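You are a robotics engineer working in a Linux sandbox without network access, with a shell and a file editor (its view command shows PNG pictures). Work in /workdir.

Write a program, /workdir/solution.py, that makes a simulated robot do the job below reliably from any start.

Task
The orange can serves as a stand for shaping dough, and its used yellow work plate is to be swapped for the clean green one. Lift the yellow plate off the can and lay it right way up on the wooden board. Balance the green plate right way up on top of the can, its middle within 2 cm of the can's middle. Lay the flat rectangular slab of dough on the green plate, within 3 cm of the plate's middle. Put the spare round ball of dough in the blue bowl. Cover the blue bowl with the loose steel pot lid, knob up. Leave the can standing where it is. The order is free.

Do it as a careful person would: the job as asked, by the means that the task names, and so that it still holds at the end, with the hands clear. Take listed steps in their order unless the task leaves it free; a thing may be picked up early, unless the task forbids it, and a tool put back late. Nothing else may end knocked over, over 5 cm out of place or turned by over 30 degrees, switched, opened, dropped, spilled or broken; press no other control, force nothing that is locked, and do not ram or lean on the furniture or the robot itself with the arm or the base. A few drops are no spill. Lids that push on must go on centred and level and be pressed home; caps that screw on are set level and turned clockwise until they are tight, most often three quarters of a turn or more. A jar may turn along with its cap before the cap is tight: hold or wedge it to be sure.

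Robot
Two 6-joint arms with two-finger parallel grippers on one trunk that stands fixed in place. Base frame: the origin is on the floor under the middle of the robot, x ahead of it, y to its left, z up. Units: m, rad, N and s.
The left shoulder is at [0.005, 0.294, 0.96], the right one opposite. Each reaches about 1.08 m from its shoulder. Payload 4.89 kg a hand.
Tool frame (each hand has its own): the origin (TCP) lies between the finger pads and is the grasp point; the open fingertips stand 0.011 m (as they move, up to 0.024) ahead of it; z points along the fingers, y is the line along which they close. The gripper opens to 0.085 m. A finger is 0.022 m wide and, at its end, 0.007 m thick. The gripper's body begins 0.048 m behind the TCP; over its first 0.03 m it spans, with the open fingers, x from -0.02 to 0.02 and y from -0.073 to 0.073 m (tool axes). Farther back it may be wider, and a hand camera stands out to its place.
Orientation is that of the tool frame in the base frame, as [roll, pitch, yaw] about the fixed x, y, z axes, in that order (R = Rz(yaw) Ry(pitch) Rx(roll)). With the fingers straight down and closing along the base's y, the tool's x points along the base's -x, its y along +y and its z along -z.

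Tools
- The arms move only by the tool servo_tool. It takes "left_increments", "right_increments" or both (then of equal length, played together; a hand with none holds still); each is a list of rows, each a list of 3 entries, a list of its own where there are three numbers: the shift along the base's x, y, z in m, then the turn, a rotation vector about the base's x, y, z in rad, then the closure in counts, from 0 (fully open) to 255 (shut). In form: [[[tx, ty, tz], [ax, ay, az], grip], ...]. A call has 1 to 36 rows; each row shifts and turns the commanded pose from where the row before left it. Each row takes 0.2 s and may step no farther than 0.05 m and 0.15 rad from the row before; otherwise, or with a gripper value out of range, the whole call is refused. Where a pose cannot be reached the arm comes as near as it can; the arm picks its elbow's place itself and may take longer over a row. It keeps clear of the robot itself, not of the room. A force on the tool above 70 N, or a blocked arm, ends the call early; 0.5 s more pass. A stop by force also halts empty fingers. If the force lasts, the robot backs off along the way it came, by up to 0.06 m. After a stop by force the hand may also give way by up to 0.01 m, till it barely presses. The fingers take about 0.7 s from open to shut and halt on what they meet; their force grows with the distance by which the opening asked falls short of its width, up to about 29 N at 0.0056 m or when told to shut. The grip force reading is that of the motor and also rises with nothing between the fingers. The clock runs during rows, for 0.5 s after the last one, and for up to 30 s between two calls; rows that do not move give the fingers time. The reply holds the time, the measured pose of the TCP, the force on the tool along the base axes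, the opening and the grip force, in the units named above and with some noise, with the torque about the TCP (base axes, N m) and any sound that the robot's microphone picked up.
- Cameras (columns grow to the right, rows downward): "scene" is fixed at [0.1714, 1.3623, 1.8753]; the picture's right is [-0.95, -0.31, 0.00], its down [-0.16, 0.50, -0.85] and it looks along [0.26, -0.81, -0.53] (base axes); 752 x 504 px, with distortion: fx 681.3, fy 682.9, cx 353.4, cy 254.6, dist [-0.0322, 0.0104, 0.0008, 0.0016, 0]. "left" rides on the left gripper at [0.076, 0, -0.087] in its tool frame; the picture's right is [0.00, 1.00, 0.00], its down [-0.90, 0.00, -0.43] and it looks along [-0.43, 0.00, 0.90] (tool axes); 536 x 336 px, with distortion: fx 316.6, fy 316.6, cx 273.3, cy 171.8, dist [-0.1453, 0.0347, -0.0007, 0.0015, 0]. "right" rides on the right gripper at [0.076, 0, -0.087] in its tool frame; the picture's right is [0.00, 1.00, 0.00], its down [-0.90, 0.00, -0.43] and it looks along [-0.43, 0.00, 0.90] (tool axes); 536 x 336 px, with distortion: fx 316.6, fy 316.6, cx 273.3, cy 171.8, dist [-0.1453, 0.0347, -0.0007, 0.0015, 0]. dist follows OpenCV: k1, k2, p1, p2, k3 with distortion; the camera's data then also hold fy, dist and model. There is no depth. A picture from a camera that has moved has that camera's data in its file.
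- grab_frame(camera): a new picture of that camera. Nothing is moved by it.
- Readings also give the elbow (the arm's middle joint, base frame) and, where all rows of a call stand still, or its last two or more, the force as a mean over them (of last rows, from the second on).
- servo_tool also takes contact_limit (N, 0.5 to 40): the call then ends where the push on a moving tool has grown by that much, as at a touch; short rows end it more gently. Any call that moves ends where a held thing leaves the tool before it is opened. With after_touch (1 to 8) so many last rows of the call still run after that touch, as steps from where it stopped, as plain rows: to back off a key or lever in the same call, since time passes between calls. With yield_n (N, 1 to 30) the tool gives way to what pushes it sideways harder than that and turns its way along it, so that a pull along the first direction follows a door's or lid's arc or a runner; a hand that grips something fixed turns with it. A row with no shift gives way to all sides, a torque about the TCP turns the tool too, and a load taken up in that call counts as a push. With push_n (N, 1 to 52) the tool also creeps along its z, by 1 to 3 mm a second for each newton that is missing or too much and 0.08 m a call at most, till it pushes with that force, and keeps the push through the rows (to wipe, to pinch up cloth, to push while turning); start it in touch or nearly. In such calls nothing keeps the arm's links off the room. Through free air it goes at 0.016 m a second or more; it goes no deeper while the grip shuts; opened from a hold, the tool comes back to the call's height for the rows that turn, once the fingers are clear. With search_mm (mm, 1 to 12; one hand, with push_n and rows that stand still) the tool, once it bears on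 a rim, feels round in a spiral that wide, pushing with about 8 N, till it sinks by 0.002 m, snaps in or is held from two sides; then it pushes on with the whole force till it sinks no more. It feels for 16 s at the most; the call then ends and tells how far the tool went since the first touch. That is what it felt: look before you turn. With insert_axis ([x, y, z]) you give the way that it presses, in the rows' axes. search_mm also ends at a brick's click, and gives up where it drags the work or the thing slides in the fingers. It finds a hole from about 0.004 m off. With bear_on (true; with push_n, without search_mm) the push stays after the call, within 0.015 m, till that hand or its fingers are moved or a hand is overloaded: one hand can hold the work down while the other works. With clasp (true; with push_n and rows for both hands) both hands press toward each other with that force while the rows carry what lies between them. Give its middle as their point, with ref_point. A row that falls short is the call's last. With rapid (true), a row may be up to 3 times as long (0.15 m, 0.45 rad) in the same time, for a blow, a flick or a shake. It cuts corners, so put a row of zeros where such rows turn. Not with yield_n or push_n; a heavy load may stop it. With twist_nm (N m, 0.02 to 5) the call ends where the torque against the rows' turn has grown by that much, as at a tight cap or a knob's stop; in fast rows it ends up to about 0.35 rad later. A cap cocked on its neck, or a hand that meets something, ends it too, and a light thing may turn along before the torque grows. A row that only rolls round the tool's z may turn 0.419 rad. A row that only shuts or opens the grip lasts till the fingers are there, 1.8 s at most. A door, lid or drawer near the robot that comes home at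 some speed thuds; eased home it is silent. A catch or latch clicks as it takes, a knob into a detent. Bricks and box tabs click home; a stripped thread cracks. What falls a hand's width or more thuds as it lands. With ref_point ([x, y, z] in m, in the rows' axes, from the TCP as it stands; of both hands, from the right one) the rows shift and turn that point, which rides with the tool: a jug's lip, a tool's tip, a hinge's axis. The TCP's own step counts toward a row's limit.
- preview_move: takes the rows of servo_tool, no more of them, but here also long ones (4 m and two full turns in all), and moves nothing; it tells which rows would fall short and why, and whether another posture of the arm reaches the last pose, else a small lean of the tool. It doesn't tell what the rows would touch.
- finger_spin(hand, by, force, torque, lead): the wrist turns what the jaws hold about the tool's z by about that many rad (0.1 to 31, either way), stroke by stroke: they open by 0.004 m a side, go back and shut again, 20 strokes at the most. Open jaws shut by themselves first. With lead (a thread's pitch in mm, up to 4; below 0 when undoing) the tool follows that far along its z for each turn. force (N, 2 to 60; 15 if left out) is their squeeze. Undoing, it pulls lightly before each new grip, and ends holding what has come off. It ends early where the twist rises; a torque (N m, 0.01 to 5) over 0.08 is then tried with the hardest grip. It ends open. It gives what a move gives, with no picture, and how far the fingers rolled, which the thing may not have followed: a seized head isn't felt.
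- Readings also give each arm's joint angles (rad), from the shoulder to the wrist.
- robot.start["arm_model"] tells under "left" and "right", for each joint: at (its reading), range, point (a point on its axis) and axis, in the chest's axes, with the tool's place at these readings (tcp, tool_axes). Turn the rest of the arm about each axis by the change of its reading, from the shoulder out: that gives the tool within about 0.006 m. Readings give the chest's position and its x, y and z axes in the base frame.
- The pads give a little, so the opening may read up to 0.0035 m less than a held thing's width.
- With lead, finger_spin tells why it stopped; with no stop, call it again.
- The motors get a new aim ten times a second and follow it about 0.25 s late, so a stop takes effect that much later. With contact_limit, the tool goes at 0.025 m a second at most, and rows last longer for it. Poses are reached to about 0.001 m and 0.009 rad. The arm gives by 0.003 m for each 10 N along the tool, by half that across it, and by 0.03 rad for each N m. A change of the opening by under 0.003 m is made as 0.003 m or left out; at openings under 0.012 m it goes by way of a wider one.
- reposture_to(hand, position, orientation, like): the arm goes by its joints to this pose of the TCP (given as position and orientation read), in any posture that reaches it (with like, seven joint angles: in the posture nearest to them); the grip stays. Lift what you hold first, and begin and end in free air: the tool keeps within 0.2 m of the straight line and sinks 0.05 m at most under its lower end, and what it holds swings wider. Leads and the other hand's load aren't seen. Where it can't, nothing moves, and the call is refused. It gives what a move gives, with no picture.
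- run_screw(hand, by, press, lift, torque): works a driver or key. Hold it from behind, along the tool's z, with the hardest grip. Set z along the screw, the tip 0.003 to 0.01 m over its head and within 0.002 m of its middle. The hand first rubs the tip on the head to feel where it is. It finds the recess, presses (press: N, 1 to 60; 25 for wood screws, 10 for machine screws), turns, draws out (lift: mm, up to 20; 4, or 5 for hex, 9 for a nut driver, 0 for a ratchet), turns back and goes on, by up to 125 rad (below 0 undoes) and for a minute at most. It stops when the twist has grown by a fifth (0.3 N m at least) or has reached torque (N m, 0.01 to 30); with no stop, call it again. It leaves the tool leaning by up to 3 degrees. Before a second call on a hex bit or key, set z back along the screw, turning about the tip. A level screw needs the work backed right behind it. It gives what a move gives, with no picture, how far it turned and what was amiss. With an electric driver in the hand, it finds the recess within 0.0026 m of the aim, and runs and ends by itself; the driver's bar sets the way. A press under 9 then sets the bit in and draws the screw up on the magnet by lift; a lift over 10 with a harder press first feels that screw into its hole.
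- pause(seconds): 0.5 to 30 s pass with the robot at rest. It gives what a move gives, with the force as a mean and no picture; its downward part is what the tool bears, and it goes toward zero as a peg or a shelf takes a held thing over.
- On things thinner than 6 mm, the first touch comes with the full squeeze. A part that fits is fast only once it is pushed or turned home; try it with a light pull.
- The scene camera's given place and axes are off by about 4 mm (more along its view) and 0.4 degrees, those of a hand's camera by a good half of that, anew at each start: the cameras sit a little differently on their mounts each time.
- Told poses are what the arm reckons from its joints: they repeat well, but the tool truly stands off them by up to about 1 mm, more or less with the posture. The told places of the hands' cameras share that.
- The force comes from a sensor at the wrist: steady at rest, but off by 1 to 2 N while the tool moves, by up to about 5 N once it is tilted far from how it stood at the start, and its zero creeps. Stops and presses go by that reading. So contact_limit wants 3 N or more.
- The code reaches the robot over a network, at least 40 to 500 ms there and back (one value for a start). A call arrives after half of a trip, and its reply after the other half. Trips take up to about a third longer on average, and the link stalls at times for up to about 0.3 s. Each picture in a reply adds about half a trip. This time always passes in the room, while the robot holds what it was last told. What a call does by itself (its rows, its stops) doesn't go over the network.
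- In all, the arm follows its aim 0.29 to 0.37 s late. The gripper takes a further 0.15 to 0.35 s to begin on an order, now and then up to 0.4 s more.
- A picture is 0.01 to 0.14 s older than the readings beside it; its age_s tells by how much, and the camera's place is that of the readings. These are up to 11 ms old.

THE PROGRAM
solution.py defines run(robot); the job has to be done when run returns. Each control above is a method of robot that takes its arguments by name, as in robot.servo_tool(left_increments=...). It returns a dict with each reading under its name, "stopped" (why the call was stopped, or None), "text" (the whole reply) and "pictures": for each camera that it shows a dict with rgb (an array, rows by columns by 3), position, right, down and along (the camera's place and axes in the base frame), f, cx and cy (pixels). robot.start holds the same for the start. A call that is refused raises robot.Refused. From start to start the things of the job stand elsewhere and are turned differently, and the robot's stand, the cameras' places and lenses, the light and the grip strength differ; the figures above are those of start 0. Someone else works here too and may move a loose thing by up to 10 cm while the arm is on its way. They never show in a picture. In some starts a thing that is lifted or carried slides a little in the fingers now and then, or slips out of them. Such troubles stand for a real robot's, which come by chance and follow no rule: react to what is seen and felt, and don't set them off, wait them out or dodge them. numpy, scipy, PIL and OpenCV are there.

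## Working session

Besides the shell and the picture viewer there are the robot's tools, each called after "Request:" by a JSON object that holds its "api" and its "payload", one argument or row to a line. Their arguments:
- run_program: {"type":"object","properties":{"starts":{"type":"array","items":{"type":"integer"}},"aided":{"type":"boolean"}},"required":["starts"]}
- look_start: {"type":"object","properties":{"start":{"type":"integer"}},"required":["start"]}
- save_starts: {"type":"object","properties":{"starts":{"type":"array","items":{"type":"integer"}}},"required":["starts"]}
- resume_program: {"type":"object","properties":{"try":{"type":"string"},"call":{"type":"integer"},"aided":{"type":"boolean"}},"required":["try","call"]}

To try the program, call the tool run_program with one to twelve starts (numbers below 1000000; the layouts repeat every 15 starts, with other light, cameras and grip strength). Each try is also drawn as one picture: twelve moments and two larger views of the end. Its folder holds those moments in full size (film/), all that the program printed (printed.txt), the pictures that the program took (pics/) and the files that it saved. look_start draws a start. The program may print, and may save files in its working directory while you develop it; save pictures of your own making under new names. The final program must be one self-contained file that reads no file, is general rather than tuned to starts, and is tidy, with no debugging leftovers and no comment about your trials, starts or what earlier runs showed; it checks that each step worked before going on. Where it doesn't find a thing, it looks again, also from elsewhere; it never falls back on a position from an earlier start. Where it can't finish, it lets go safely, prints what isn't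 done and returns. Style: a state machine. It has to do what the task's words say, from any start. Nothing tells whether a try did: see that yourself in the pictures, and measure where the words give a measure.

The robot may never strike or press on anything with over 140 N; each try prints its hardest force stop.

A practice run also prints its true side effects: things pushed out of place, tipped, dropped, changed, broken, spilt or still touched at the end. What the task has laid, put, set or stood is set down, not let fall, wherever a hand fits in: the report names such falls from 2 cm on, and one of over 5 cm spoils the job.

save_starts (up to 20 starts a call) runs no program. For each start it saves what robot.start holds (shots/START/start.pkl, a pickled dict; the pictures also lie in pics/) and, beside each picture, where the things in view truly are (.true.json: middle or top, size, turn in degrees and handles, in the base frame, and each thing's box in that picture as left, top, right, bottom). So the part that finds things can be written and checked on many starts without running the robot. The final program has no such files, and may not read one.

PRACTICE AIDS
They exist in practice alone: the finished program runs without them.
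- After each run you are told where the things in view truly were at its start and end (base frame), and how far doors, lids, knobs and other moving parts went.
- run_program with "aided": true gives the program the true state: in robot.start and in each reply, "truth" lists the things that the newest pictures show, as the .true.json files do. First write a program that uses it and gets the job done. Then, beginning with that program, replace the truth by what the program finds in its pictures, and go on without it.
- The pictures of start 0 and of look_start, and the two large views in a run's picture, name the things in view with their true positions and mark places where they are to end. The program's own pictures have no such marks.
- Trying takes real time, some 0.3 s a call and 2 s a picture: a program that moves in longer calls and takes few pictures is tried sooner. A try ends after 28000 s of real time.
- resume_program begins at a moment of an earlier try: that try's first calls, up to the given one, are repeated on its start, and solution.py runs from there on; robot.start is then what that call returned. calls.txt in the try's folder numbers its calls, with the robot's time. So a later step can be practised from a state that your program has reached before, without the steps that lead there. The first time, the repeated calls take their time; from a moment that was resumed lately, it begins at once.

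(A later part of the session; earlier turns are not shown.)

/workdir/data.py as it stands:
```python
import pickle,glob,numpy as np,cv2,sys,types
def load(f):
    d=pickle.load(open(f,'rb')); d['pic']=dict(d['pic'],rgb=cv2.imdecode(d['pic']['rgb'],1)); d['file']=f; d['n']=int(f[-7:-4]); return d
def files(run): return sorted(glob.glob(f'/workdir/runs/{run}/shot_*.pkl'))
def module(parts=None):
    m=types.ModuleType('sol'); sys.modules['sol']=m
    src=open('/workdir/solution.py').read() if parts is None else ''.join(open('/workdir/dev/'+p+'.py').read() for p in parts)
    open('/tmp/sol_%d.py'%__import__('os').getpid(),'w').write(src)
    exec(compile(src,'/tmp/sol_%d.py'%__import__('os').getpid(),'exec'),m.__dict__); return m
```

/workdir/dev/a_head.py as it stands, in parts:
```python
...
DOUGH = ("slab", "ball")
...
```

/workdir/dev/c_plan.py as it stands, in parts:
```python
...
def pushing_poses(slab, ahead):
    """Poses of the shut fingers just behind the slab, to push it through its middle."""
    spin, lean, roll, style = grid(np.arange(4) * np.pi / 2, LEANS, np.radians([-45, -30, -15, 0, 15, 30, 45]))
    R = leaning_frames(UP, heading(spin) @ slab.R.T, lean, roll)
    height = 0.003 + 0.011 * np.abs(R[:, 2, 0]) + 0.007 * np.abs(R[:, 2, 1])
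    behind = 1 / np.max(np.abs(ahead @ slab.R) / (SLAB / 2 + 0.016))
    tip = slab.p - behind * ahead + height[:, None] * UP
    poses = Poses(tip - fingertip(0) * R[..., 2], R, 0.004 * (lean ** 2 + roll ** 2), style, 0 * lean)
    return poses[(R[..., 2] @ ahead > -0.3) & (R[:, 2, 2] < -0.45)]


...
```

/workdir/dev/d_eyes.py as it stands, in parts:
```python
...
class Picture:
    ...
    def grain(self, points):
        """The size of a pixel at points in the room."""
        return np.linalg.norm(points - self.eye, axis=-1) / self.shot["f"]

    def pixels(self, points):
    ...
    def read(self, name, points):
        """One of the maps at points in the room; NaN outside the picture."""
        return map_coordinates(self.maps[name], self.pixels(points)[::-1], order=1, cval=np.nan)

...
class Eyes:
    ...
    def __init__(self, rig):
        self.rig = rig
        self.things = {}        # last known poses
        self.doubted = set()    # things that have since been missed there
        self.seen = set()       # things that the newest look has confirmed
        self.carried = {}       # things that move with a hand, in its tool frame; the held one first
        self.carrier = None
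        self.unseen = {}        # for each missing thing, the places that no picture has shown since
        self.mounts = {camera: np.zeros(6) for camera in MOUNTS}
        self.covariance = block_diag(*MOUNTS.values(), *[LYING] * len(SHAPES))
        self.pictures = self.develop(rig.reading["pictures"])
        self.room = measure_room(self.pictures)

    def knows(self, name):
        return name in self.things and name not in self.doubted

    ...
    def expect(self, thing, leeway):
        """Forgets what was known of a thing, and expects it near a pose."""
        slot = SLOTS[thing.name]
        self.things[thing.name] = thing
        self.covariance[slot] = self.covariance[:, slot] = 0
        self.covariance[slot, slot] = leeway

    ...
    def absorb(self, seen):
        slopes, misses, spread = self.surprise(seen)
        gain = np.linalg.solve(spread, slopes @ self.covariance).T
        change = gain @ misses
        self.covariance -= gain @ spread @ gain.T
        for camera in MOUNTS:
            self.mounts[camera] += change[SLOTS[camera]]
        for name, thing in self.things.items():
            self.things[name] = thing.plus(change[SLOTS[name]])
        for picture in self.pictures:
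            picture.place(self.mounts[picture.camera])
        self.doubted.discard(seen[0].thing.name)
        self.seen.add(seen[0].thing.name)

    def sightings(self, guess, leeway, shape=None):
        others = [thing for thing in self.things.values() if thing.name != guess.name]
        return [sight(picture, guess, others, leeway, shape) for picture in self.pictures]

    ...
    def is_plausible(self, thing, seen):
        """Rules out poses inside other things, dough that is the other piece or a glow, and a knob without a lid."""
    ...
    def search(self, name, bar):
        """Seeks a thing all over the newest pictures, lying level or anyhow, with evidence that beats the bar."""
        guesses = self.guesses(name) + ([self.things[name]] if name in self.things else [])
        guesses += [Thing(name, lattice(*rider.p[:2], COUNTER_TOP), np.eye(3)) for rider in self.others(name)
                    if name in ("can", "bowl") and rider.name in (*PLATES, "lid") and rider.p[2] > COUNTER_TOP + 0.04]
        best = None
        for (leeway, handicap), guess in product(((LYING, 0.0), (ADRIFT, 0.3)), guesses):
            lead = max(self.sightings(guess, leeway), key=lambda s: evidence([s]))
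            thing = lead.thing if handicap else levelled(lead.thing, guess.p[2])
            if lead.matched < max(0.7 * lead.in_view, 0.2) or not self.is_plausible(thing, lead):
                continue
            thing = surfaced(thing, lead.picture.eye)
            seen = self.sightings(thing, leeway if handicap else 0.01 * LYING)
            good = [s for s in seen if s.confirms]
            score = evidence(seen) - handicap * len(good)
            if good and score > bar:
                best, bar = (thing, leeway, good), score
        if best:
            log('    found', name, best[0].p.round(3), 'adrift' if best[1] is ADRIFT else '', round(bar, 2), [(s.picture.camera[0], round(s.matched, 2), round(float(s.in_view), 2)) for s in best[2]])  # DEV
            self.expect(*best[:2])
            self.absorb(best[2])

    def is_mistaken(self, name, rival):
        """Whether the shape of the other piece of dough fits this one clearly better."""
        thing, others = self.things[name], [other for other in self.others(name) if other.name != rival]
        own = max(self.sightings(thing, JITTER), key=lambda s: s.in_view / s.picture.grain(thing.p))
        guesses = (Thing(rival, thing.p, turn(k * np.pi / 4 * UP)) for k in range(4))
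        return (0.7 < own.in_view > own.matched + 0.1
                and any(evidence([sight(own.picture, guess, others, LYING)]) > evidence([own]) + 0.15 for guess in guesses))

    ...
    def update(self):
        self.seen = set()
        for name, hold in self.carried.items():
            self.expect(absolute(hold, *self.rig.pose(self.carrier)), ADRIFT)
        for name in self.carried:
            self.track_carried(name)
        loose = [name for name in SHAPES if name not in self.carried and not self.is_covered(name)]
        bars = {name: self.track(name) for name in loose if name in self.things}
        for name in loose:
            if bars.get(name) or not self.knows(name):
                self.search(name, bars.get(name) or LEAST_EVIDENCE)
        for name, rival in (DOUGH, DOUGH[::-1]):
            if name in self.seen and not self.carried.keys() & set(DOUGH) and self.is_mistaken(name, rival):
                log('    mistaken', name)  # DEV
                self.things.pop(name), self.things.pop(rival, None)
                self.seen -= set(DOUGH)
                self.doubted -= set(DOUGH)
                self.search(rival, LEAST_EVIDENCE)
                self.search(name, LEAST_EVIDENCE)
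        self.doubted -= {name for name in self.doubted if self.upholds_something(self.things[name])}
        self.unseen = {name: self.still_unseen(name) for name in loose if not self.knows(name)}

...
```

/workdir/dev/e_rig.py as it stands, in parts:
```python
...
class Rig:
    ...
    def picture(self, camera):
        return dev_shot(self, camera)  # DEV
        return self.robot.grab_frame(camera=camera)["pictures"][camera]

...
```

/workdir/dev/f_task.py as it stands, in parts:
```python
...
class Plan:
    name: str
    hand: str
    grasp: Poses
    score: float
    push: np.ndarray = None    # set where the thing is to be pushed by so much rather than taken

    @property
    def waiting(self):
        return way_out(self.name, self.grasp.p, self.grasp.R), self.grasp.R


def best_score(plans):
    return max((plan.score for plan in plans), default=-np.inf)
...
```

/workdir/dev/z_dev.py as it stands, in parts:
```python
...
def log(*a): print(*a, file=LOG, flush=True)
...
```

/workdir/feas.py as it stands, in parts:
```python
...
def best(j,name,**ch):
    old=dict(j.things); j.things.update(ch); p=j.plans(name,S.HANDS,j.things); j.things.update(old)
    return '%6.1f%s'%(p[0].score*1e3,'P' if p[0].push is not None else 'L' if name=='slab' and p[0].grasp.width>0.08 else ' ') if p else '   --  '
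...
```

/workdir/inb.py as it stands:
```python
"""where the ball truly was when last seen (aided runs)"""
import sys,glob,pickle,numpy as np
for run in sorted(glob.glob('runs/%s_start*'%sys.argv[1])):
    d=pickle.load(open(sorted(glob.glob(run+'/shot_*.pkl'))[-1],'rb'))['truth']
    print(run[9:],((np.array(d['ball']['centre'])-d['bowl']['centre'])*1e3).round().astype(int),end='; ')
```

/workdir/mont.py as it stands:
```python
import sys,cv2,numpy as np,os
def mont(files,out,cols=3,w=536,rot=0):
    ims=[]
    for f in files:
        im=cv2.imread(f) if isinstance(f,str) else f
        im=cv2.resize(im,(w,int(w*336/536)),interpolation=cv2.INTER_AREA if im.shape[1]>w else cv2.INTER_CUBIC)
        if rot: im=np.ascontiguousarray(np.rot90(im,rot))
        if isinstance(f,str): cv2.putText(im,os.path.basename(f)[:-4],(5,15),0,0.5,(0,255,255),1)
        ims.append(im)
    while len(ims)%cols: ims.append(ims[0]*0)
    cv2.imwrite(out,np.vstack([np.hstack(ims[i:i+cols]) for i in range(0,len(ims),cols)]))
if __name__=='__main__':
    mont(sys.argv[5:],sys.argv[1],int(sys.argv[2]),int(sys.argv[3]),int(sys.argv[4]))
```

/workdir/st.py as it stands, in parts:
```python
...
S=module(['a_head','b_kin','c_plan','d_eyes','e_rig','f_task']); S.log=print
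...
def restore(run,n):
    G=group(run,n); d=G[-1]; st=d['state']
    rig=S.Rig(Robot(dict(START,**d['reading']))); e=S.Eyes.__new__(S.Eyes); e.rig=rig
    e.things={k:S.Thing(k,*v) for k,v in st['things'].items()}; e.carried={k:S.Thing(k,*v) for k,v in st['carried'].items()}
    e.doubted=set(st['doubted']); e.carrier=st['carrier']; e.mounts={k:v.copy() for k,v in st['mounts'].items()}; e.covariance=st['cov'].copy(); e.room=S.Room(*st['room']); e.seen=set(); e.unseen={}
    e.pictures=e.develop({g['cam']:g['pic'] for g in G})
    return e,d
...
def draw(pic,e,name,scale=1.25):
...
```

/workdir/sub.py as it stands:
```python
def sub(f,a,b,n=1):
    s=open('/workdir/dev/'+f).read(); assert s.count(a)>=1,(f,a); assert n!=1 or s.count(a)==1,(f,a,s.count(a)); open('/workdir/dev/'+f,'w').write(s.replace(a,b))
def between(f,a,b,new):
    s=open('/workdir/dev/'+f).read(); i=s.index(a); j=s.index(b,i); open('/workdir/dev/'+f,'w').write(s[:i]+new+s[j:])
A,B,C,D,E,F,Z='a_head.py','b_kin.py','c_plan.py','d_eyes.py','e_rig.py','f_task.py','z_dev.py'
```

Request:
{"api": "run_program", "payload": {
  "starts": [0,2,8,13,9],
  "aided": true
}}

```text
start 0: the program ran to its end; ended at 451 s after 212 calls; force stops 0; side effects: none; picture: runs/034_start0/film.png
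truly, at the start (base frame, m): fruit plate middle [0.63, 0.03, 1.026], turned -90.0 degrees; wooden board middle [0.561, 0.227, 0.908], turned -95.0 degrees; bread plate middle [0.6, -0.2, 0.964], turned -90.0 degrees; peach can middle [0.63, 0.03, 0.957], turned -90.0 degrees; dough slab middle [0.753, -0.23, 0.909], turned 95.0 degrees; dough ball middle [0.807, -0.077, 0.917], turned -91.0 degrees; soup bowl middle [0.6, -0.2, 0.931], turned -90.0 degrees; pot lid middle [0.795, 0.09, 0.922], turned -90.0 degrees; strainer middle [0.65, -0.373, 1.291], turned -90.0 degrees; silicone pot grip middle [0.4, -0.493, 1.051], turned -90.0 degrees; silicone pot grip middle [0.4, -0.576, 1.051], turned -90.0 degrees; microwave door middle [0.378, -0.636, 1.391], turned to 0.0 degrees (shut 0.0, open 100.0); tea strainer middle [0.82, -0.385, 1.279], turned -90.0 degrees; spatula middle [0.883, 0.236, 1.039], turned -126.0 degrees
truly, at the end (base frame, m): fruit plate middle [0.563, 0.229, 0.927], turned -34.0 degrees; wooden board middle [0.561, 0.227, 0.908], turned -95.0 degrees; bread plate middle [0.633, 0.032, 1.026], turned -95.0 degrees; peach can middle [0.63, 0.03, 0.957], turned -90.0 degrees; dough slab middle [0.633, 0.031, 1.033], turned 15.0 degrees; soup bowl middle [0.6, -0.2, 0.931], turned -90.0 degrees; pot lid middle [0.601, -0.2, 0.984], turned -120.0 degrees; strainer middle [0.65, -0.373, 1.291], turned -90.0 degrees; oven function knob middle [0.441, -0.528, 1.18], turned to 0.0 degrees (shut 0.0, open 120.0); silicone pot grip middle [0.4, -0.493, 1.051], turned -90.0 degrees; silicone pot grip middle [0.4, -0.576, 1.051], turned -90.0 degrees
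truly, parts that move: microwave door turns from 0 (shut) to 100 (open) degrees: 0 at the start, 0 to 0 on the way, 0 at the end; oven function knob turns from 0 (shut) to 120 (open) degrees: 0 at the start, 0 to 0 on the way, 0 at the end; front right gas knob turns from 0 (shut) to 180 (open) degrees: 0 at the start, 0 to 0 on the way, 0 at the end; utensil unit top drawer slides from 0 (shut) to 430 (open) mm: 0 at the start, 0 to 0 on the way, 0 at the end; oven door turns from 0 (shut) to 88 (open) degrees: -0 at the start, -0 to -0 on the way, -0 at the end; utensil unit second drawer slides from 0 (shut) to 430 (open) mm: 0 at the start, 0 to 0 on the way, 0 at the end

start 2: the program ran to its end; ended at 434 s after 232 calls; force stops 0; side effects: none; picture: runs/034_start2/film.png
truly, at the start (base frame, m): fruit plate middle [0.73, -0.02, 1.026], turned -90.0 degrees; wooden board middle [0.71, 0.2, 0.908], turned 0.0 degrees; bread plate middle [0.7, -0.25, 0.964], turned -90.0 degrees; peach can middle [0.73, -0.02, 0.957], turned -90.0 degrees; dough slab middle [0.793, -0.122, 0.909], turned -155.0 degrees; dough ball middle [0.907, -0.127, 0.917], turned -91.0 degrees; soup bowl middle [0.7, -0.25, 0.931], turned -90.0 degrees; pot lid middle [0.895, 0.04, 0.922], turned -90.0 degrees; strainer middle [0.75, -0.423, 1.291], turned -90.0 degrees; silicone pot grip middle [0.5, -0.543, 1.051], turned -90.0 degrees; silicone pot grip middle [0.5, -0.626, 1.051], turned -90.0 degrees; tea strainer middle [0.92, -0.435, 1.279], turned -90.0 degrees
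truly, at the end (base frame, m): fruit plate middle [0.707, 0.204, 0.927], turned -76.0 degrees; wooden board middle [0.707, 0.202, 0.908], turned 0.0 degrees; bread plate middle [0.731, -0.02, 1.026], turned -89.0 degrees; peach can middle [0.73, -0.02, 0.957], turned -90.0 degrees; dough slab middle [0.731, -0.022, 1.033], turned -97.0 degrees; soup bowl middle [0.703, -0.253, 0.931], turned -88.0 degrees; pot lid middle [0.702, -0.252, 0.984], turned -89.0 degrees; silicone pot grip middle [0.5, -0.543, 1.051], turned -90.0 degrees; oven function knob middle [0.541, -0.578, 1.18], turned to 0.0 degrees (shut 0.0, open 120.0)
truly, parts that move: oven function knob turns from 0 (shut) to 120 (open) degrees: 0 at the start, 0 to 0 on the way, 0 at the end; kettle whistle turns from 0 (shut) to 70 (open) degrees: -0 at the start, -0 to -0 on the way, -0 at the end; front right gas knob turns from 0 (shut) to 180 (open) degrees: 0 at the start, 0 to 0 on the way, 0 at the end; back right gas knob turns from 0 (shut) to 180 (open) degrees: 0 at the start, 0 to 0 on the way, 0 at the end; utensil unit top drawer slides from 0 (shut) to 430 (open) mm: 0 at the start, 0 to 0 on the way, 0 at the end; oven door turns from 0 (shut) to 88 (open) degrees: -0 at the start, -0 to -0 on the way, -0 at the end; utensil unit second drawer slides from 0 (shut) to 430 (open) mm: 0 at the start, 0 to 0 on the way, 0 at the end

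start 8: the program ran to its end; ended at 408 s after 222 calls; force stops 0; side effects: none; picture: runs/034_start8/film.png
truly, at the start (base frame, m): fruit plate middle [0.73, -0.02, 1.026], turned -90.0 degrees; wooden board middle [0.71, 0.2, 0.908], turned 0.0 degrees; bread plate middle [0.7, -0.25, 0.964], turned -90.0 degrees; peach can middle [0.73, -0.02, 0.957], turned -90.0 degrees; dough slab middle [0.861, -0.278, 0.909], turned 92.0 degrees; dough ball middle [0.907, -0.127, 0.917], turned -91.0 degrees; soup bowl middle [0.7, -0.25, 0.931], turned -90.0 degrees; pot lid middle [0.895, 0.04, 0.922], turned -90.0 degrees; strainer middle [0.75, -0.423, 1.291], turned -90.0 degrees; oven function knob middle [0.541, -0.578, 1.18], turned to 0.0 degrees (shut 0.0, open 120.0); silicone pot grip middle [0.5, -0.543, 1.051], turned -90.0 degrees; silicone pot grip middle [0.5, -0.626, 1.051], turned -90.0 degrees
truly, at the end (base frame, m): fruit plate middle [0.708, 0.202, 0.927], turned -37.0 degrees; wooden board middle [0.708, 0.201, 0.908], turned 0.0 degrees; bread plate middle [0.731, -0.021, 1.026], turned -88.0 degrees; peach can middle [0.73, -0.02, 0.957], turned -90.0 degrees; dough slab middle [0.731, -0.021, 1.033], turned 128.0 degrees; soup bowl middle [0.701, -0.251, 0.931], turned -89.0 degrees; pot lid middle [0.703, -0.252, 0.984], turned -99.0 degrees; silicone pot grip middle [0.5, -0.543, 1.051], turned -90.0 degrees; oven function knob middle [0.541, -0.578, 1.18], turned to 0.0 degrees (shut 0.0, open 120.0)
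truly, parts that move: oven function knob turns from 0 (shut) to 120 (open) degrees: 0 at the start, 0 to 0 on the way, 0 at the end; utensil unit top drawer slides from 0 (shut) to 430 (open) mm: 0 at the start, 0 to 0 on the way, 0 at the end; kettle whistle turns from 0 (shut) to 70 (open) degrees: -0 at the start, -0 to -0 on the way, -0 at the end; oven door turns from 0 (shut) to 88 (open) degrees: -0 at the start, -0 to -0 on the way, -0 at the end; utensil unit second drawer slides from 0 (shut) to 430 (open) mm: 0 at the start, 0 to 0 on the way, 0 at the end

start 13: the program ran to its end; ended at 539 s after 294 calls; force stops 0; side effects: none; picture: runs/034_start13/film.png
truly, at the start (base frame, m): fruit plate middle [0.68, 0.03, 1.026], turned -90.0 degrees; wooden board middle [0.597, 0.214, 0.908], turned -1.0 degrees; bread plate middle [0.65, -0.2, 0.964], turned -90.0 degrees; peach can middle [0.68, 0.03, 0.957], turned -90.0 degrees; dough slab middle [0.694, -0.335, 0.909], turned 20.0 degrees; dough ball middle [0.857, -0.077, 0.917], turned -91.0 degrees; soup bowl middle [0.65, -0.2, 0.931], turned -90.0 degrees; pot lid middle [0.845, 0.09, 0.922], turned -90.0 degrees; silicone pot grip middle [0.45, -0.493, 1.051], turned -90.0 degrees; strainer middle [0.7, -0.373, 1.291], turned -90.0 degrees; silicone pot grip middle [0.45, -0.576, 1.051], turned -90.0 degrees
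truly, at the end (base frame, m): fruit plate middle [0.597, 0.214, 0.927], turned -68.0 degrees; wooden board middle [0.597, 0.214, 0.908], turned -1.0 degrees; bread plate middle [0.672, 0.029, 1.026], turned -73.0 degrees; peach can middle [0.68, 0.03, 0.957], turned -90.0 degrees; dough slab middle [0.673, 0.029, 1.033], turned 30.0 degrees; soup bowl middle [0.65, -0.2, 0.931], turned -90.0 degrees; pot lid middle [0.651, -0.199, 0.984], turned -159.0 degrees; oven function knob middle [0.491, -0.528, 1.18], turned to 0.0 degrees (shut 0.0, open 120.0); silicone pot grip middle [0.45, -0.493, 1.051], turned -90.0 degrees; strainer middle [0.7, -0.373, 1.291], turned -90.0 degrees; silicone pot grip middle [0.45, -0.576, 1.051], turned -90.0 degrees
truly, parts that move: oven function knob turns from 0 (shut) to 120 (open) degrees: 0 at the start, 0 to 0 on the way, 0 at the end; front right gas knob turns from 0 (shut) to 180 (open) degrees: 0 at the start, 0 to 0 on the way, 0 at the end; kettle whistle turns from 0 (shut) to 70 (open) degrees: -0 at the start, -0 to -0 on the way, -0 at the end; back right gas knob turns from 0 (shut) to 180 (open) degrees: 0 at the start, 0 to 0 on the way, 0 at the end; utensil unit top drawer slides from 0 (shut) to 430 (open) mm: 0 at the start, 0 to 0 on the way, 0 at the end; oven door turns from 0 (shut) to 88 (open) degrees: -0 at the start, -0 to -0 on the way, -0 at the end; utensil unit second drawer slides from 0 (shut) to 430 (open) mm: 0 at the start, 0 to 0 on the way, 0 at the end
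Not done: put the ball of dough in the bowl.

start 9: the program ran to its end; ended at 412 s after 232 calls; force stops 0; side effects: none; picture: runs/034_start9/film.png
truly, at the start (base frame, m): fruit plate middle [0.68, -0.07, 1.026], turned -90.0 degrees; wooden board middle [0.66, 0.15, 0.908], turned 0.0 degrees; bread plate middle [0.65, -0.3, 0.964], turned -90.0 degrees; peach can middle [0.68, -0.07, 0.957], turned -90.0 degrees; dough slab middle [0.73, -0.175, 0.909], turned -1.0 degrees; dough ball middle [0.857, -0.177, 0.917], turned -91.0 degrees; soup bowl middle [0.65, -0.3, 0.931], turned -90.0 degrees; pot lid middle [0.845, -0.01, 0.922], turned -90.0 degrees; strainer middle [0.7, -0.473, 1.291], turned -90.0 degrees; oven function knob middle [0.491, -0.628, 1.18], turned to 0.0 degrees (shut 0.0, open 120.0); silicone pot grip middle [0.45, -0.592, 1.051], turned -90.0 degrees; silicone pot grip middle [0.45, -0.676, 1.051], turned -90.0 degrees; microwave door middle [0.428, -0.736, 1.391], turned to 0.0 degrees (shut 0.0, open 100.0)
truly, at the end (base frame, m): fruit plate middle [0.657, 0.152, 0.927], turned -60.0 degrees; wooden board middle [0.658, 0.152, 0.908], turned 0.0 degrees; bread plate middle [0.682, -0.069, 1.026], turned -80.0 degrees; peach can middle [0.68, -0.07, 0.957], turned -90.0 degrees; dough slab middle [0.681, -0.07, 1.033], turned -45.0 degrees; soup bowl middle [0.649, -0.302, 0.931], turned -90.0 degrees; pot lid middle [0.65, -0.3, 0.984], turned 151.0 degrees; strainer middle [0.7, -0.473, 1.291], turned -90.0 degrees; silicone pot grip middle [0.45, -0.592, 1.051], turned -90.0 degrees; oven function knob middle [0.491, -0.628, 1.18], turned to 0.0 degrees (shut 0.0, open 120.0)
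truly, parts that move: oven function knob turns from 0 (shut) to 120 (open) degrees: 0 at the start, 0 to 0 on the way, 0 at the end; microwave door turns from 0 (shut) to 100 (open) degrees: 0 at the start, 0 to 0 on the way, 0 at the end; utensil unit top drawer slides from 0 (shut) to 430 (open) mm: 0 at the start, 0 to 0 on the way, 0 at the end; kettle whistle turns from 0 (shut) to 70 (open) degrees: -0 at the start, -0 to -0 on the way, -0 at the end; front right gas knob turns from 0 (shut) to 180 (open) degrees: 0 at the start, 0 to 0 on the way, 0 at the end; back right gas knob turns from 0 (shut) to 180 (open) degrees: 0 at the start, 0 to 0 on the way, 0 at the end; oven door turns from 0 (shut) to 88 (open) degrees: -0 at the start, -0 to -0 on the way, -0 at the end; utensil unit second drawer slides from 0 (shut) to 430 (open) mm: 0 at the start, 0 to 0 on the way, 0 at the end
```

```bash
cd /workdir; for s in 0 2 8 13 9; do echo "== $s"; grep -n "NUDGE\|nudged\|SETBACK\|plan slab\|plan ball\|put_aside" runs/034_start$s/log.txt | cut -c1-150; done; python3 inb.py 034
```

```text
== 0
90:  plan slab left score 0.0003 w -0.000 p [ 0.73   -0.2822  0.9303] z [ 0.27 -0.23 -0.93] y [ 0.03 -0.97  0.25]
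93:  NUDGE push [0.014 0.056 0.   ] yaw 96
94:  nudged [0.014 0.056 0.   ] None
96:  NUDGE moved [0.009 0.052 0.   ] yaw 88 tilt 0
104:  plan slab left score -0.0022 w -0.000 p [ 0.791  -0.214   0.9296] z [ 0.38 -0.02 -0.92] y [-0.04 -1.   -0.  ]
107:  NUDGE push [-0.043  0.039  0.   ] yaw 88
108:  nudged [-0.004  0.005  0.   ] stopped in row 3 (left hand): the force on the tool changed by as much as was asked; the commanded pose now lies o
110:  NUDGE moved [-0.006  0.002  0.   ] yaw 84 tilt 0
118:  plan slab left score 0.0117 w 0.070 p [ 0.7549 -0.1721  0.9262] z [-0.03 -0.26 -0.97] y [-0.99  0.1   0.  ]
152:  plan ball left score 0.0027 w 0.072 p [ 0.8041 -0.0759  0.9231] z [ 0.2  -0.17 -0.97] y [-0.64 -0.77 -0.  ]
== 2
61:  plan slab right score -0.0065 w -0.000 p [ 0.7653 -0.0939  0.9283] z [-0.06  0.12 -0.99] y [ 0.9   0.43 -0.  ]
64:  NUDGE push [ 0.041 -0.041  0.   ] yaw 25
65:  nudged [ 0.042 -0.041  0.   ] None
67:  NUDGE moved [ 0.027 -0.046  0.   ] yaw 25 tilt 0
111:  plan slab right score -0.0020 w 0.000 p [ 0.8492 -0.1124  0.9284] z [-0.06  0.12 -0.99] y [-0.9  -0.43  0.  ]
114:  NUDGE push [-0.014 -0.03   0.   ] yaw 25
115:  nudged [-0.014 -0.03   0.001] None
117:  NUDGE moved [-0.013 -0.024 -0.   ] yaw 24 tilt 0
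125:  plan slab right score 0.0111 w 0.070 p [ 0.8107 -0.1897  0.9275] z [-0.1  -0.12 -0.99] y [ 0.41 -0.91  0.07]
158:  plan ball right score -0.0004 w 0.072 p [ 0.9076 -0.1278  0.9225] z [ 0.12  0.04 -0.99] y [-0.34  0.94 -0.  ]
== 8
90:  plan slab right score -0.0006 w -0.000 p [ 0.8358 -0.2146  0.9295] z [ 0.02 -0.38 -0.92] y [-1.   -0.05 -0.  ]
93:  NUDGE push [ 0.023 -0.053  0.   ] yaw 93
94:  nudged [ 0.022 -0.054 -0.   ] None
96:  NUDGE moved [ 0.013 -0.048  0.   ] yaw 99 tilt 0
102:  plan slab right score -0.0030 w -0.000 p [ 0.8244 -0.2669  0.9262] z [ 0.01 -0.71 -0.7 ] y [-0.2   0.68 -0.7 ]
105:  NUDGE push [ 0.044 -0.038  0.   ] yaw 98
106:  nudged [ 0.043 -0.038 -0.   ] None
108:  NUDGE moved [ 0.018 -0.037 -0.   ] yaw 101 tilt 0
114:  plan slab right score 0.0107 w 0.070 p [ 0.8874 -0.3505  0.9244] z [ 0.16 -0.78 -0.61] y [-0.98 -0.2  -0.  ]
148:  plan ball right score -0.0003 w 0.072 p [ 0.9044 -0.1262  0.9235] z [ 0.17 -0.2  -0.97] y [-0.77 -0.64  0.  ]
== 13
89:  plan slab left score -0.0238 w 0.000 p [ 0.6373 -0.3455  0.9294] z [ 0.13 -0.36 -0.92] y [ 0.94  0.34 -0.  ]
94:  plan slab left score -0.0158 w -0.000 p [ 0.7025 -0.3207  0.9294] z [ 0.18 -0.47 -0.87] y [-0.94 -0.35 -0.  ]
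97:  NUDGE push [0.089 0.077 0.   ] yaw 20
98:  nudged [ 0.088  0.078 -0.001] None
100:  NUDGE moved [0.083 0.071 0.   ] yaw 20 tilt 0
112:  plan slab right score -0.0206 w -0.000 p [ 0.8674 -0.2034  0.9296] z [ 0.33 -0.55 -0.77] y [-0.94 -0.27 -0.21]
115:  NUDGE push [-0.032 -0.049  0.   ] yaw 7
116:  nudged [-0.032 -0.049 -0.   ] None
118:  NUDGE moved [-0.007 -0.038  0.   ] yaw 2 tilt 0
124:  plan slab right score -0.0066 w 0.085 p [ 0.8394 -0.2877  0.9197] z [ 0.03 -0.79 -0.61] y [-1.   -0.03 -0.  ]
159:  plan ball left score 0.0030 w 0.072 p [ 0.8552 -0.0747  0.9233] z [ 0.17 -0.2  -0.97] y [-0.77 -0.64  0.  ]
194:  plan slab left score 0.0117 w 0.070 p [0.6702 0.0266 1.052 ] z [-0.14 -0.04 -0.99] y [-0.51  0.86  0.03]
== 9
55:  plan slab right score -0.0058 w -0.000 p [ 0.7234 -0.1365  0.9294] z [-0.26  0.13 -0.96] y [ 0.97  0.01 -0.26]
58:  NUDGE push [ 0.019 -0.055  0.   ] yaw -1
59:  nudged [ 0.018 -0.056 -0.   ] None
61:  NUDGE moved [ 0.004 -0.051  0.   ] yaw -2 tilt 0
103:  plan slab right score -0.0037 w -0.000 p [ 0.7392 -0.2607  0.9301] z [-0.26 -0.25 -0.93] y [-0.02  0.97 -0.25]
106:  NUDGE push [0.002 0.033 0.   ] yaw -3
107:  nudged [0.    0.003 0.001] stopped in row 3 (right hand): the force on the tool changed by as much as was asked; the commanded pose now lies on 
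109:  NUDGE moved [-0.001  0.007 -0.   ] yaw -0 tilt 0
117:  plan slab right score 0.0111 w 0.070 p [ 0.7384 -0.219   0.9261] z [-0.27  0.   -0.96] y [ 0.01  1.   -0.  ]
149:  plan ball right score -0.0009 w 0.072 p [ 0.8575 -0.1757  0.9208] z [ 0.  0. -1.] y [0.17 0.98 0.  ]
start0 [ 3 -1 -8]; start13 [ 2  5 -8]; start2 [12 -4 -8]; start8 [14 -4 -8]; start9 [ -4 -15  -8]; 
```

```bash
cd /workdir; n=$(grep -n "STATE reach ('ball'" runs/034_start13/log.txt | head -1 | cut -d: -f1); tail -n +$n runs/034_start13/log.txt | cut -c1-150
```

```text
STATE reach ('ball', 'left') 265.7
  travel right [ 0.342 -0.202  1.275] legs [(198, 0.0257)]
    rrt 9
  travel left [ 0.799 -0.072  1.081] legs [(198, 0.0701), (51, 0.0416)]
  look 74 lr 0.2s yel:1+ gre:1+ can:1+ bow:1+ boa:2+ lid:0+ bal:0+ sla:1+
  ball yaw 90.0
  travel left [ 0.847 -0.065  0.972] legs [(176, 0.0159), (5, 0.0143)]
  plan ball left score 0.0030 w 0.072 p [ 0.8552 -0.0747  0.9233] z [ 0.17 -0.2  -0.97] y [-0.77 -0.64  0.  ]
  look 76 lr 0.2s yel:2+ gre:1+ can:1+ bow:1+ boa:2+ lid:0. bal:0+ sla:0+
STATE grasp ('ball', 'left') 305.4
  at grasp err [-0.0005 -0.0003 -0.    ] None
  look 78 lr 0.1s yel:2+ gre:1+ can:1+ bow:1+ boa:2+ lid:0. bal:1+ sla:1+
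    squeeze 0.0504 0.0507 2.0
    squeeze 0.049 0.0496 3.0
STATE lift ('ball', 'left') 325.9
  lift [0. 0. 0.] [0.0097 0.0097]
  look 80 lr 0.1s yel:3+ gre:1+ can:1+ bow:1+ boa:2+ lid:0. bal:1+h(13) sla:1+
  hold ball [-0.003   0.0011  0.0248] tilt 2.5 seen True w 0.0496 ff 2.5
STATE choose ('ball', 'left') 327.7
STATE carry ('ball', 'left') 327.7
  travel left [ 0.652 -0.199  0.972] legs [(50, 0.0095), (15, 0.0246)]
  look 82 lr 0.1s yel:3+ gre:1+ can:1+ bow:2+ boa:2+ lid:0. bal:2+h(7) sla:1+
  hold ball [-0.0021  0.0012  0.0236] tilt 2.7 seen True w 0.0496 ff 2.6
  look 84 lr 0.1s yel:3+ gre:1+ can:1+ bow:1+ boa:2+ lid:0. bal:1+h(2) sla:1+
  hold ball [0.0004 0.0008 0.0241] tilt 5.9 seen True w 0.0496 ff 2.0
  look 86 lr 0.1s yel:3+ gre:1+ can:2+ bow:1+ boa:2+ lid:0. bal:2+h(3) sla:1+
  hold ball [0.0001 0.0011 0.0245] tilt 9.4 seen True w 0.0496 ff 2.1
  place score 0.0017 p [ 0.652  -0.1989  0.9464] z [ 0.  0. -1.]
STATE set_down ('ball', 'left') 341.0
  down err [-0.0004 -0.0003 -0.0075] F [-0.4, -0.4, 0.2] w 0.0496 None
    found slab [0.669 0.027 1.029] adrift 0.7 [('r', 1.0, 1.0)]
  look 88 lr 0.3s yel:3+ gre:1+ can:2+ bow:1+ boa:2+ lid:0. bal:1+h(3) sla:11+
  hold ball [-0.0006  0.0022  0.0246] tilt 6.9 seen True w 0.0496 ff 2.0
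STATE release ('ball', 'left') 347.0
  look 90 lr 0.2s yel:3+ gre:1+ can:2+ bow:1+ boa:2+ lid:0. bal:3+ sla:12+
STATE choose ('ball', 'left') 351.4
  ball yaw 50.0
STATE reach ('slab', 'left') 351.4
  travel left [0.688 0.06  1.218] legs [(50, 0.0266)]
  look 92 lr 0.8s yel:2+ gre:1+ can:2+ bow:1+ boa:2+ lid:1+ bal:3+ sla:7+
  ball yaw 50.0
  travel left [0.677 0.029 1.101] legs [(27, 0.0369)]
  plan slab left score 0.0117 w 0.070 p [0.6702 0.0266 1.052 ] z [-0.14 -0.04 -0.99] y [-0.51  0.86  0.03]
  look 94 lr 0.3s yel:2+ gre:1+ can:2+ bow:1+ boa:2+ lid:0+ bal:3+ sla:2+
STATE grasp ('slab', 'left') 362.3
  at grasp err [ 0.0006  0.0001 -0.0002] None
  look 96 lr 0.2s yel:2+ gre:1+ can:2+ bow:1+ boa:2+ lid:0. bal:3+ sla:2+
    squeeze 0.0445 0.0451 2.1
STATE lift ('slab', 'left') 374.4
  lift [0. 0. 0.] [0.0103 0.0103]
  look 98 lr 0.1s yel:2+ gre:1+ can:2+ bow:1+ boa:2+ lid:0. bal:3+ sla:2+h(1)
  hold slab [ 0.0005 -0.0005  0.0238] tilt 1.7 seen True w 0.0448 ff 2.2
STATE choose ('slab', 'left') 376.2
STATE carry ('slab', 'left') 376.2
  travel left [0.674 0.03  1.073] legs [(3, 0.0207)]
  look 100 lr 0.1s yel:1+ gre:1+ can:2+ bow:1+ boa:2+ lid:0. bal:3+ sla:2+h(2)
  hold slab [ 0.0003 -0.0004  0.0244] tilt 2.1 seen True w 0.0448 ff 2.1
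  place score 0.0091 p [0.6747 0.0305 1.0488] z [-0.1  -0.06 -0.99]
STATE set_down ('slab', 'left') 378.1
  down err [ 0.0002 -0.0004 -0.0017] F [-0.3, 0.0, -0.3] w 0.0448 stopped in row 9 (left hand): the force on the tool changed by as much as was asked;
  look 102 lr 0.1s yel:1+ gre:1+ can:2+ bow:1+ boa:2+ lid:0. bal:3+ sla:1+h(0)
  hold slab [0.     0.0001 0.0214] tilt 3.1 seen True w 0.0448 ff 1.9
STATE release ('slab', 'left') 382.6
  look 104 lr 0.3s yel:1+ gre:1+ can:2+ bow:1+ boa:3+ lid:0+ bal:3+ sla:1+
STATE choose ('slab', 'left') 386.8
  ball yaw 50.0
STATE reach ('lid', 'left') 386.8
  travel left [0.803 0.061 1.084] legs [(94, 0.0211)]
  look 106 lr 0.2s yel:1+ gre:1+ can:2+ bow:1+ boa:2+ lid:2+ bal:3+ sla:1+
  ball yaw 50.0
  travel left [0.842 0.081 0.999] legs [(119, 0.0219)]
  plan lid left score 0.0147 w 0.055 p [0.8436 0.0869 0.949 ] z [ 0.03  0.13 -0.99] y [-0.97  0.25  0.  ]
  look 108 lr 0.2s yel:2+ gre:1+ can:1+ bow:1+ boa:2+ lid:1+ bal:3+ sla:1+
STATE grasp ('lid', 'left') 410.3
  at grasp err [-0.     -0.0001 -0.    ] None
  look 110 lr 0.1s yel:2+ gre:1+ can:1+ bow:1+ boa:2+ lid:1+ bal:3+ sla:1+
    closed 0.0377 26.4
STATE lift ('lid', 'left') 417.6
  lift [-0.009  0.004  0.   ] [-0.0012  0.0086]
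  look 112 lr 0.1s yel:2+ gre:1+ can:1+ bow:1+ boa:2+ lid:1+h(0) bal:3+ sla:1+
  hold lid [0.003  0.0006 0.0489] tilt 1.2 seen True w 0.0377 ff 26.8
STATE choose ('lid', 'left') 419.4
STATE carry ('lid', 'left') 419.4
    rrt 8
  travel left [ 0.649 -0.2    1.038] legs [(19, 0.0088), (12, 0.0171), (11, 0.0218), (37, 0.0261), (48, 0.0234), (14, 0.013)]
  look 114 lr 0.1s yel:3+ gre:1+ can:1+ bow:2+ boa:2+ lid:1+h(0) bal:3+ sla:1+
  hold lid [0.0041 0.0001 0.0485] tilt 0.6 seen True w 0.0377 ff 27.0
  look 116 lr 0.2s yel:2+ gre:1+ can:1+ bow:2+ boa:2+ lid:1+h(1) bal:3+ sla:1+
  hold lid [ 0.004  -0.0001  0.0491] tilt 1.1 seen True w 0.0377 ff 27.2
  look 118 lr 0.2s yel:2+ gre:1+ can:1+ bow:2+ boa:3+ lid:3+h(1) bal:3+ sla:1+
  hold lid [ 0.0023 -0.0006  0.0518] tilt 2.5 seen True w 0.0377 ff 27.2
  look 120 lr 0.2s yel:3+ gre:1+ can:1+ bow:2+ boa:3+ lid:1+h(1) bal:3. sla:1+
  hold lid [ 0.0032 -0.0001  0.0493] tilt 1.7 seen True w 0.0377 ff 26.6
  look 122 lr 0.1s yel:3+ gre:1+ can:1+ bow:2+ boa:3+ lid:1+h(1) bal:3. sla:1+
  hold lid [ 0.0037 -0.0004  0.0489] tilt 1.6 seen True w 0.0377 ff 26.6
  place score 0.0128 p [ 0.6482 -0.1996  1.0128] z [ 0.13  0.02 -0.99]
STATE set_down ('lid', 'left') 441.4
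  down err [-0.0003  0.0001 -0.0021] F [-1.2, 0.2, 0.8] w 0.0377 stopped in row 9 (left hand): the force on the tool changed by as much as was asked; 
    mistaken slab
    found ball [0.661 0.02  1.025]  1.0 [('r', 1.0, 1.0)]
  look 124 lr 0.4s yel:3+ gre:1+ can:2+ bow:2. boa:3+ lid:1+h(0) bal:247+ sla:--
  hold lid [ 0.0038 -0.0005  0.0483] tilt 0.2 seen True w 0.0377 ff 27.2
STATE release ('lid', 'left') 446.0
  look 126 lr 0.2s yel:3+ gre:1+ can:2+ bow:2. boa:3+ lid:3+ bal:247+ sla:--
STATE choose ('lid', 'left') 450.6
STATE seek ('lid', 'left') 450.6
  seek slab [ 0.712 -0.118  0.9  ]
  travel left [ 0.745 -0.054  1.056] legs [(50, 0.0109)]
  look 129 lrs 0.5s yel:2+ gre:1+ can:2+ bow:2. boa:2+ lid:2+ bal:247+ sla:--
STATE choose ('lid', 'left') 459.2
STATE seek ('lid', 'left') 459.2
  seek slab [0.652 0.102 0.9  ]
  travel left [0.721 0.124 1.056] legs [(10, 0.0104), (92, 0.0217), (7, 0.0106)]
    found slab [0.673 0.028 1.025]  0.97 [('l', 0.32, 0.37), ('r', 0.45, 0.55), ('s', 0.38, 0.38)]
  look 132 lrs 2.2s yel:2+ gre:1+ can:1+ bow:2. boa:2+ lid:2+ bal:? sla:2+
STATE choose ('lid', 'left') 470.8
STATE seek ('lid', 'left') 470.8
  seek ball [0.661 0.021 1.025]
  travel left [0.696 0.057 1.189] legs [(41, 0.011)]
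    mistaken ball
    found slab [0.673 0.03  1.025]  2.3 [('l', 0.72, 1.0), ('r', 0.97, 1.0), ('s', 1.0, 1.0)]
  look 135 lrs 1.9s yel:1+ gre:2+ can:1+ bow:2. boa:2+ lid:2+ bal:-- sla:1+
STATE choose ('lid', 'left') 477.9
STATE seek ('lid', 'left') 477.9
  seek ball [ 0.712 -0.058  0.9  ]
  travel left [ 0.711 -0.065  1.072] legs [(40, 0.012)]
  look 138 lrs 0.3s yel:1+ gre:1+ can:1+ bow:1. boa:2+ lid:2+ bal:-- sla:1+
STATE choose ('lid', 'left') 484.7
STATE seek ('lid', 'left') 484.7
  seek ball [ 0.672 -0.178  0.9  ]
  travel left [ 0.678 -0.144  1.069] legs [(16, 0.012)]
  look 141 lrs 0.3s yel:2+ gre:1+ can:1+ bow:1. boa:2+ lid:2+ bal:-- sla:1+
STATE choose ('lid', 'left') 488.3
STATE seek ('lid', 'left') 488.3
  seek ball [ 0.652 -0.218  0.9  ]
  travel left [ 0.666 -0.161  1.062] legs [(10, 0.042)]
  look 144 lrs 0.3s yel:2+ gre:1+ can:1+ bow:2. boa:2+ lid:1+ bal:-- sla:1+
STATE choose ('lid', 'left') 491.3
STATE seek ('lid', 'left') 491.3
  seek ball [ 0.712 -0.218  0.9  ]
  travel left [ 0.698 -0.161  1.062] legs [(12, 0.0373)]
  look 147 lrs 0.4s yel:2+ gre:2+ can:1+ bow:2. boa:2+ lid:1+ bal:-- sla:1+
STATE choose ('lid', 'left') 494.4
STATE seek ('lid', 'left') 494.4
  seek ball [ 0.652 -0.138  0.9  ]
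  travel left [ 0.592 -0.102  1.057] legs [(114, 0.0334)]
  look 150 lrs 0.4s yel:2+ gre:2+ can:1+ bow:1. boa:2+ lid:2+ bal:-- sla:1+
STATE choose ('lid', 'left') 504.7
STATE seek ('lid', 'left') 504.7
  seek ball [ 0.692 -0.138  0.9  ]
  travel left [ 0.596 -0.102  1.036] legs [(23, 0.0335)]
  look 153 lrs 0.4s yel:2+ gre:2+ can:1+ bow:1. boa:2+ lid:2+ bal:-- sla:1.
STATE choose ('lid', 'left') 508.5
STATE seek ('lid', 'left') 508.5
  seek ball [ 0.692 -0.258  0.9  ]
    rrt 35
  travel left [ 0.543 -0.26   0.976] legs [(106, 0.0193), (10, 0.0229)]
  look 156 lrs 1.1s yel:2+ gre:1+ can:1+ bow:2+ boa:2+ lid:1+ bal:-- sla:1+
STATE choose ('lid', 'left') 521.9
STATE finish ('lid', 'left') 521.9
    rrt 141
  travel left [0.348 0.336 1.287] legs [(25, 0.0193), (43, 0.0193), (33, 0.0302), (224, 0.0302)]
  look 159 lrs 0.6s yel:1+ gre:1+ can:1+ bow:2. boa:2+ lid:1+ bal:-- sla:1+
END yellow [0.5975 0.2134 0.9258] yaw 13 tilt 1
END green [0.6717 0.0292 1.0274] yaw 5 tilt 1
END can [0.6798 0.031  0.9579] yaw -6 tilt 0
END bowl [ 0.6501 -0.2009  0.9324] yaw -4 tilt 1
END board [0.5952 0.2154 0.9082] yaw -1 tilt 0
END lid [ 0.65   -0.1993  0.9848] yaw -75 tilt 0
END slab [0.6734 0.0291 1.0339] yaw 29 tilt 1
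```

```bash
cd /workdir; cp z_dev_plain.py dev/z_dev.py; sed -i 's/R\[..., 2\] @ ahead > -0.3/R[..., 2] @ ahead > -0.2/' dev/c_plan.py
cat > tmp2.py <<'E'
from st import *
ims=[]
for run,n in (('034_start13',86),('034_start13',88),('034_start13',122),('034_start13',124),('033_start208',None)):
    if n is None:
        L=open('runs/'+run+'/log.txt').read().split('\n'); i=next(k for k,l in enumerate(L) if 'found slab' in l and 'adrift' in l); n=int(L[i+1].split()[1])
    e,d=restore(run,n); t=e.things['slab']; pic=next(p for p in e.pictures if p.camera=='right')
    print(run,n,[(s.picture.camera[0],round(s.matched,2),round(float(s.in_view),2),round(1e3*s.picture.grain(t.p),1)) for s in e.sightings(t,S.JITTER)])
    u,v=map(int,pic.pixels(t.p)); raw=np.ascontiguousarray(pic.shot['rgb'][...,::-1]); im=draw(pic,e,'slab',6)
    ims+=[cv2.resize(raw[v-25:v+25,u-35:u+35],None,fx=6,fy=6,interpolation=cv2.INTER_NEAREST),im[6*(v-25):6*(v+25),6*(u-35):6*(u+35)]]
mont(ims,'view/a.png',4,330)
E
python3 tmp2.py
```

```text
034_start13 86 [('l', 0.0, 0.0, np.float64(1.0)), ('r', 0.68, 1.0, np.float64(1.8))]
034_start13 88 [('l', 0.0, 0.0, np.float64(1.0)), ('r', 0.62, 1.0, np.float64(1.8))]
034_start13 122 [('l', 0.0, 0.0, np.float64(0.9)), ('r', 0.75, 0.8, np.float64(1.8))]
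034_start13 124 [('l', 0.0, 0.0, np.float64(0.9)), ('r', 0.68, 1.0, np.float64(1.8))]
033_start208 104 [('l', 0.0, 0.0, np.float64(0.9)), ('r', 0.6, 1.0, np.float64(1.9))]
```

View /workdir/view/a.png

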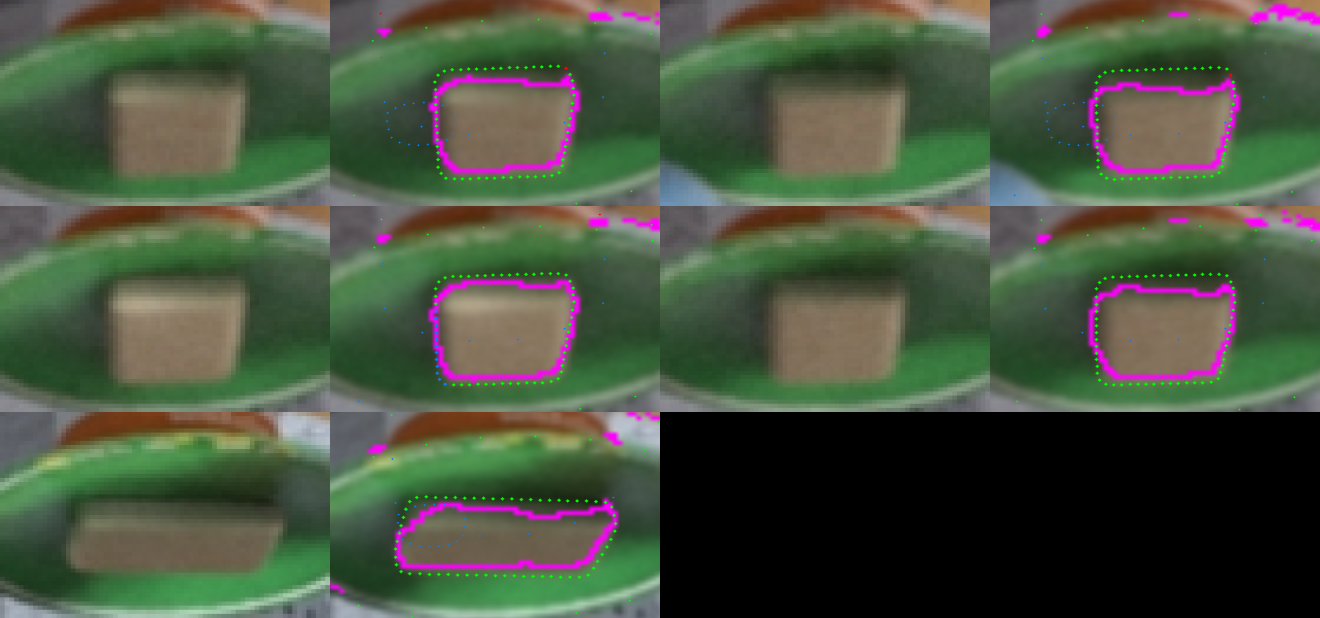

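```bash
cd /workdir; cat > tmp1.py <<'E'
from sub import *
sub(D,'''    @property
    def confirms(self):''','''    @property
    def is_close(self):
        return self.picture.grain(self.thing.p) < 0.0013

    @property
    def confirms(self):''')
sub(D,'''        self.seen = set()       # things that the newest look has confirmed
''','''        self.seen = set()       # things that the newest look has confirmed
        self.certain = set()    # things that have fitted well from close by since they were found
''')
sub(D,'''        self.seen.add(seen[0].thing.name)
''','''        self.seen.add(seen[0].thing.name)
        self.certain.update(s.thing.name for s in seen if s.is_close and s.matched > 0.8)
''')
sub(D,'''            if lead.matched < max(0.7 * lead.in_view, 0.2) or not self.is_plausible(thing, lead):
                continue
''','''            if lead.matched < max(0.7 * lead.in_view, 0.2) or not self.is_plausible(thing, lead):
                continue
            if handicap and self.knows(name) and not lead.is_close:
                continue
''')
sub(D,'''            self.expect(*best[:2])
            self.absorb(best[2])
''','''            self.certain.discard(name)
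            self.expect(*best[:2])
            self.absorb(best[2])
''')
sub(D,'''            if name in self.seen and not self.carried.keys() & set(DOUGH) and self.is_mistaken(name, rival):''','''            if name in self.seen - self.certain and not self.carried.keys() & set(DOUGH) and self.is_mistaken(name, rival):''')
E
python3 tmp1.py; sed -i 's/e.seen=set(); e.unseen={}/e.seen=set(); e.certain=set(); e.unseen={}/' st.py feas.py; grep -c "mistaken" runs/02*/log.txt runs/03*/log.txt | grep -v ":0"; grep "adrift" runs/02[5-9]*/log.txt runs/03*/log.txt | cut -c1-140
```

```text
runs/021_start4/log.txt:1
runs/021_start8/log.txt:2
runs/031_start31/log.txt:1
runs/031_start33/log.txt:1
runs/031_start39/log.txt:1
runs/033_start209/log.txt:1
runs/034_start13/log.txt:2
runs/034_start2/log.txt:2
runs/031_start13/log.txt:    found slab [0.681 0.029 1.025] adrift 0.63 [('r', 0.97, 1.0)]
runs/031_start17/log.txt:    found slab [ 0.734 -0.018  1.023] adrift 1.01 [('l', 0.75, 0.75), ('r', 0.9, 0.93)]
runs/031_start31/log.txt:    found yellow [0.684 0.017 1.021] adrift 0.66 [('s', 0.9, 1.0), ('r', 0.27, 0.27), ('l', 0.53, 0.55)]
runs/031_start31/log.txt:    found slab [0.68  0.034 1.024] adrift 0.68 [('r', 0.98, 0.98)]
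runs/033_start203/log.txt:    found yellow [ 0.734 -0.039  1.015] adrift 0.82 [('s', 1.0, 1.0), ('l', 0.48, 0.5)]
runs/033_start208/log.txt:    found yellow [0.6   0.21  0.911] adrift 0.48 [('r', 0.9, 1.0)]
runs/033_start208/log.txt:    found slab [0.69  0.037 1.02 ] adrift 0.66 [('r', 0.98, 1.0)]
runs/034_start13/log.txt:    found slab [0.669 0.027 1.029] adrift 0.7 [('r', 1.0, 1.0)]
runs/034_start2/log.txt:    found slab [ 0.911 -0.132  0.907] adrift 0.19 [('l', 0.62, 1.0), ('r', 0.83, 1.0)]grep: runs/02[5-9]*/log.txt: No such file or directory
```

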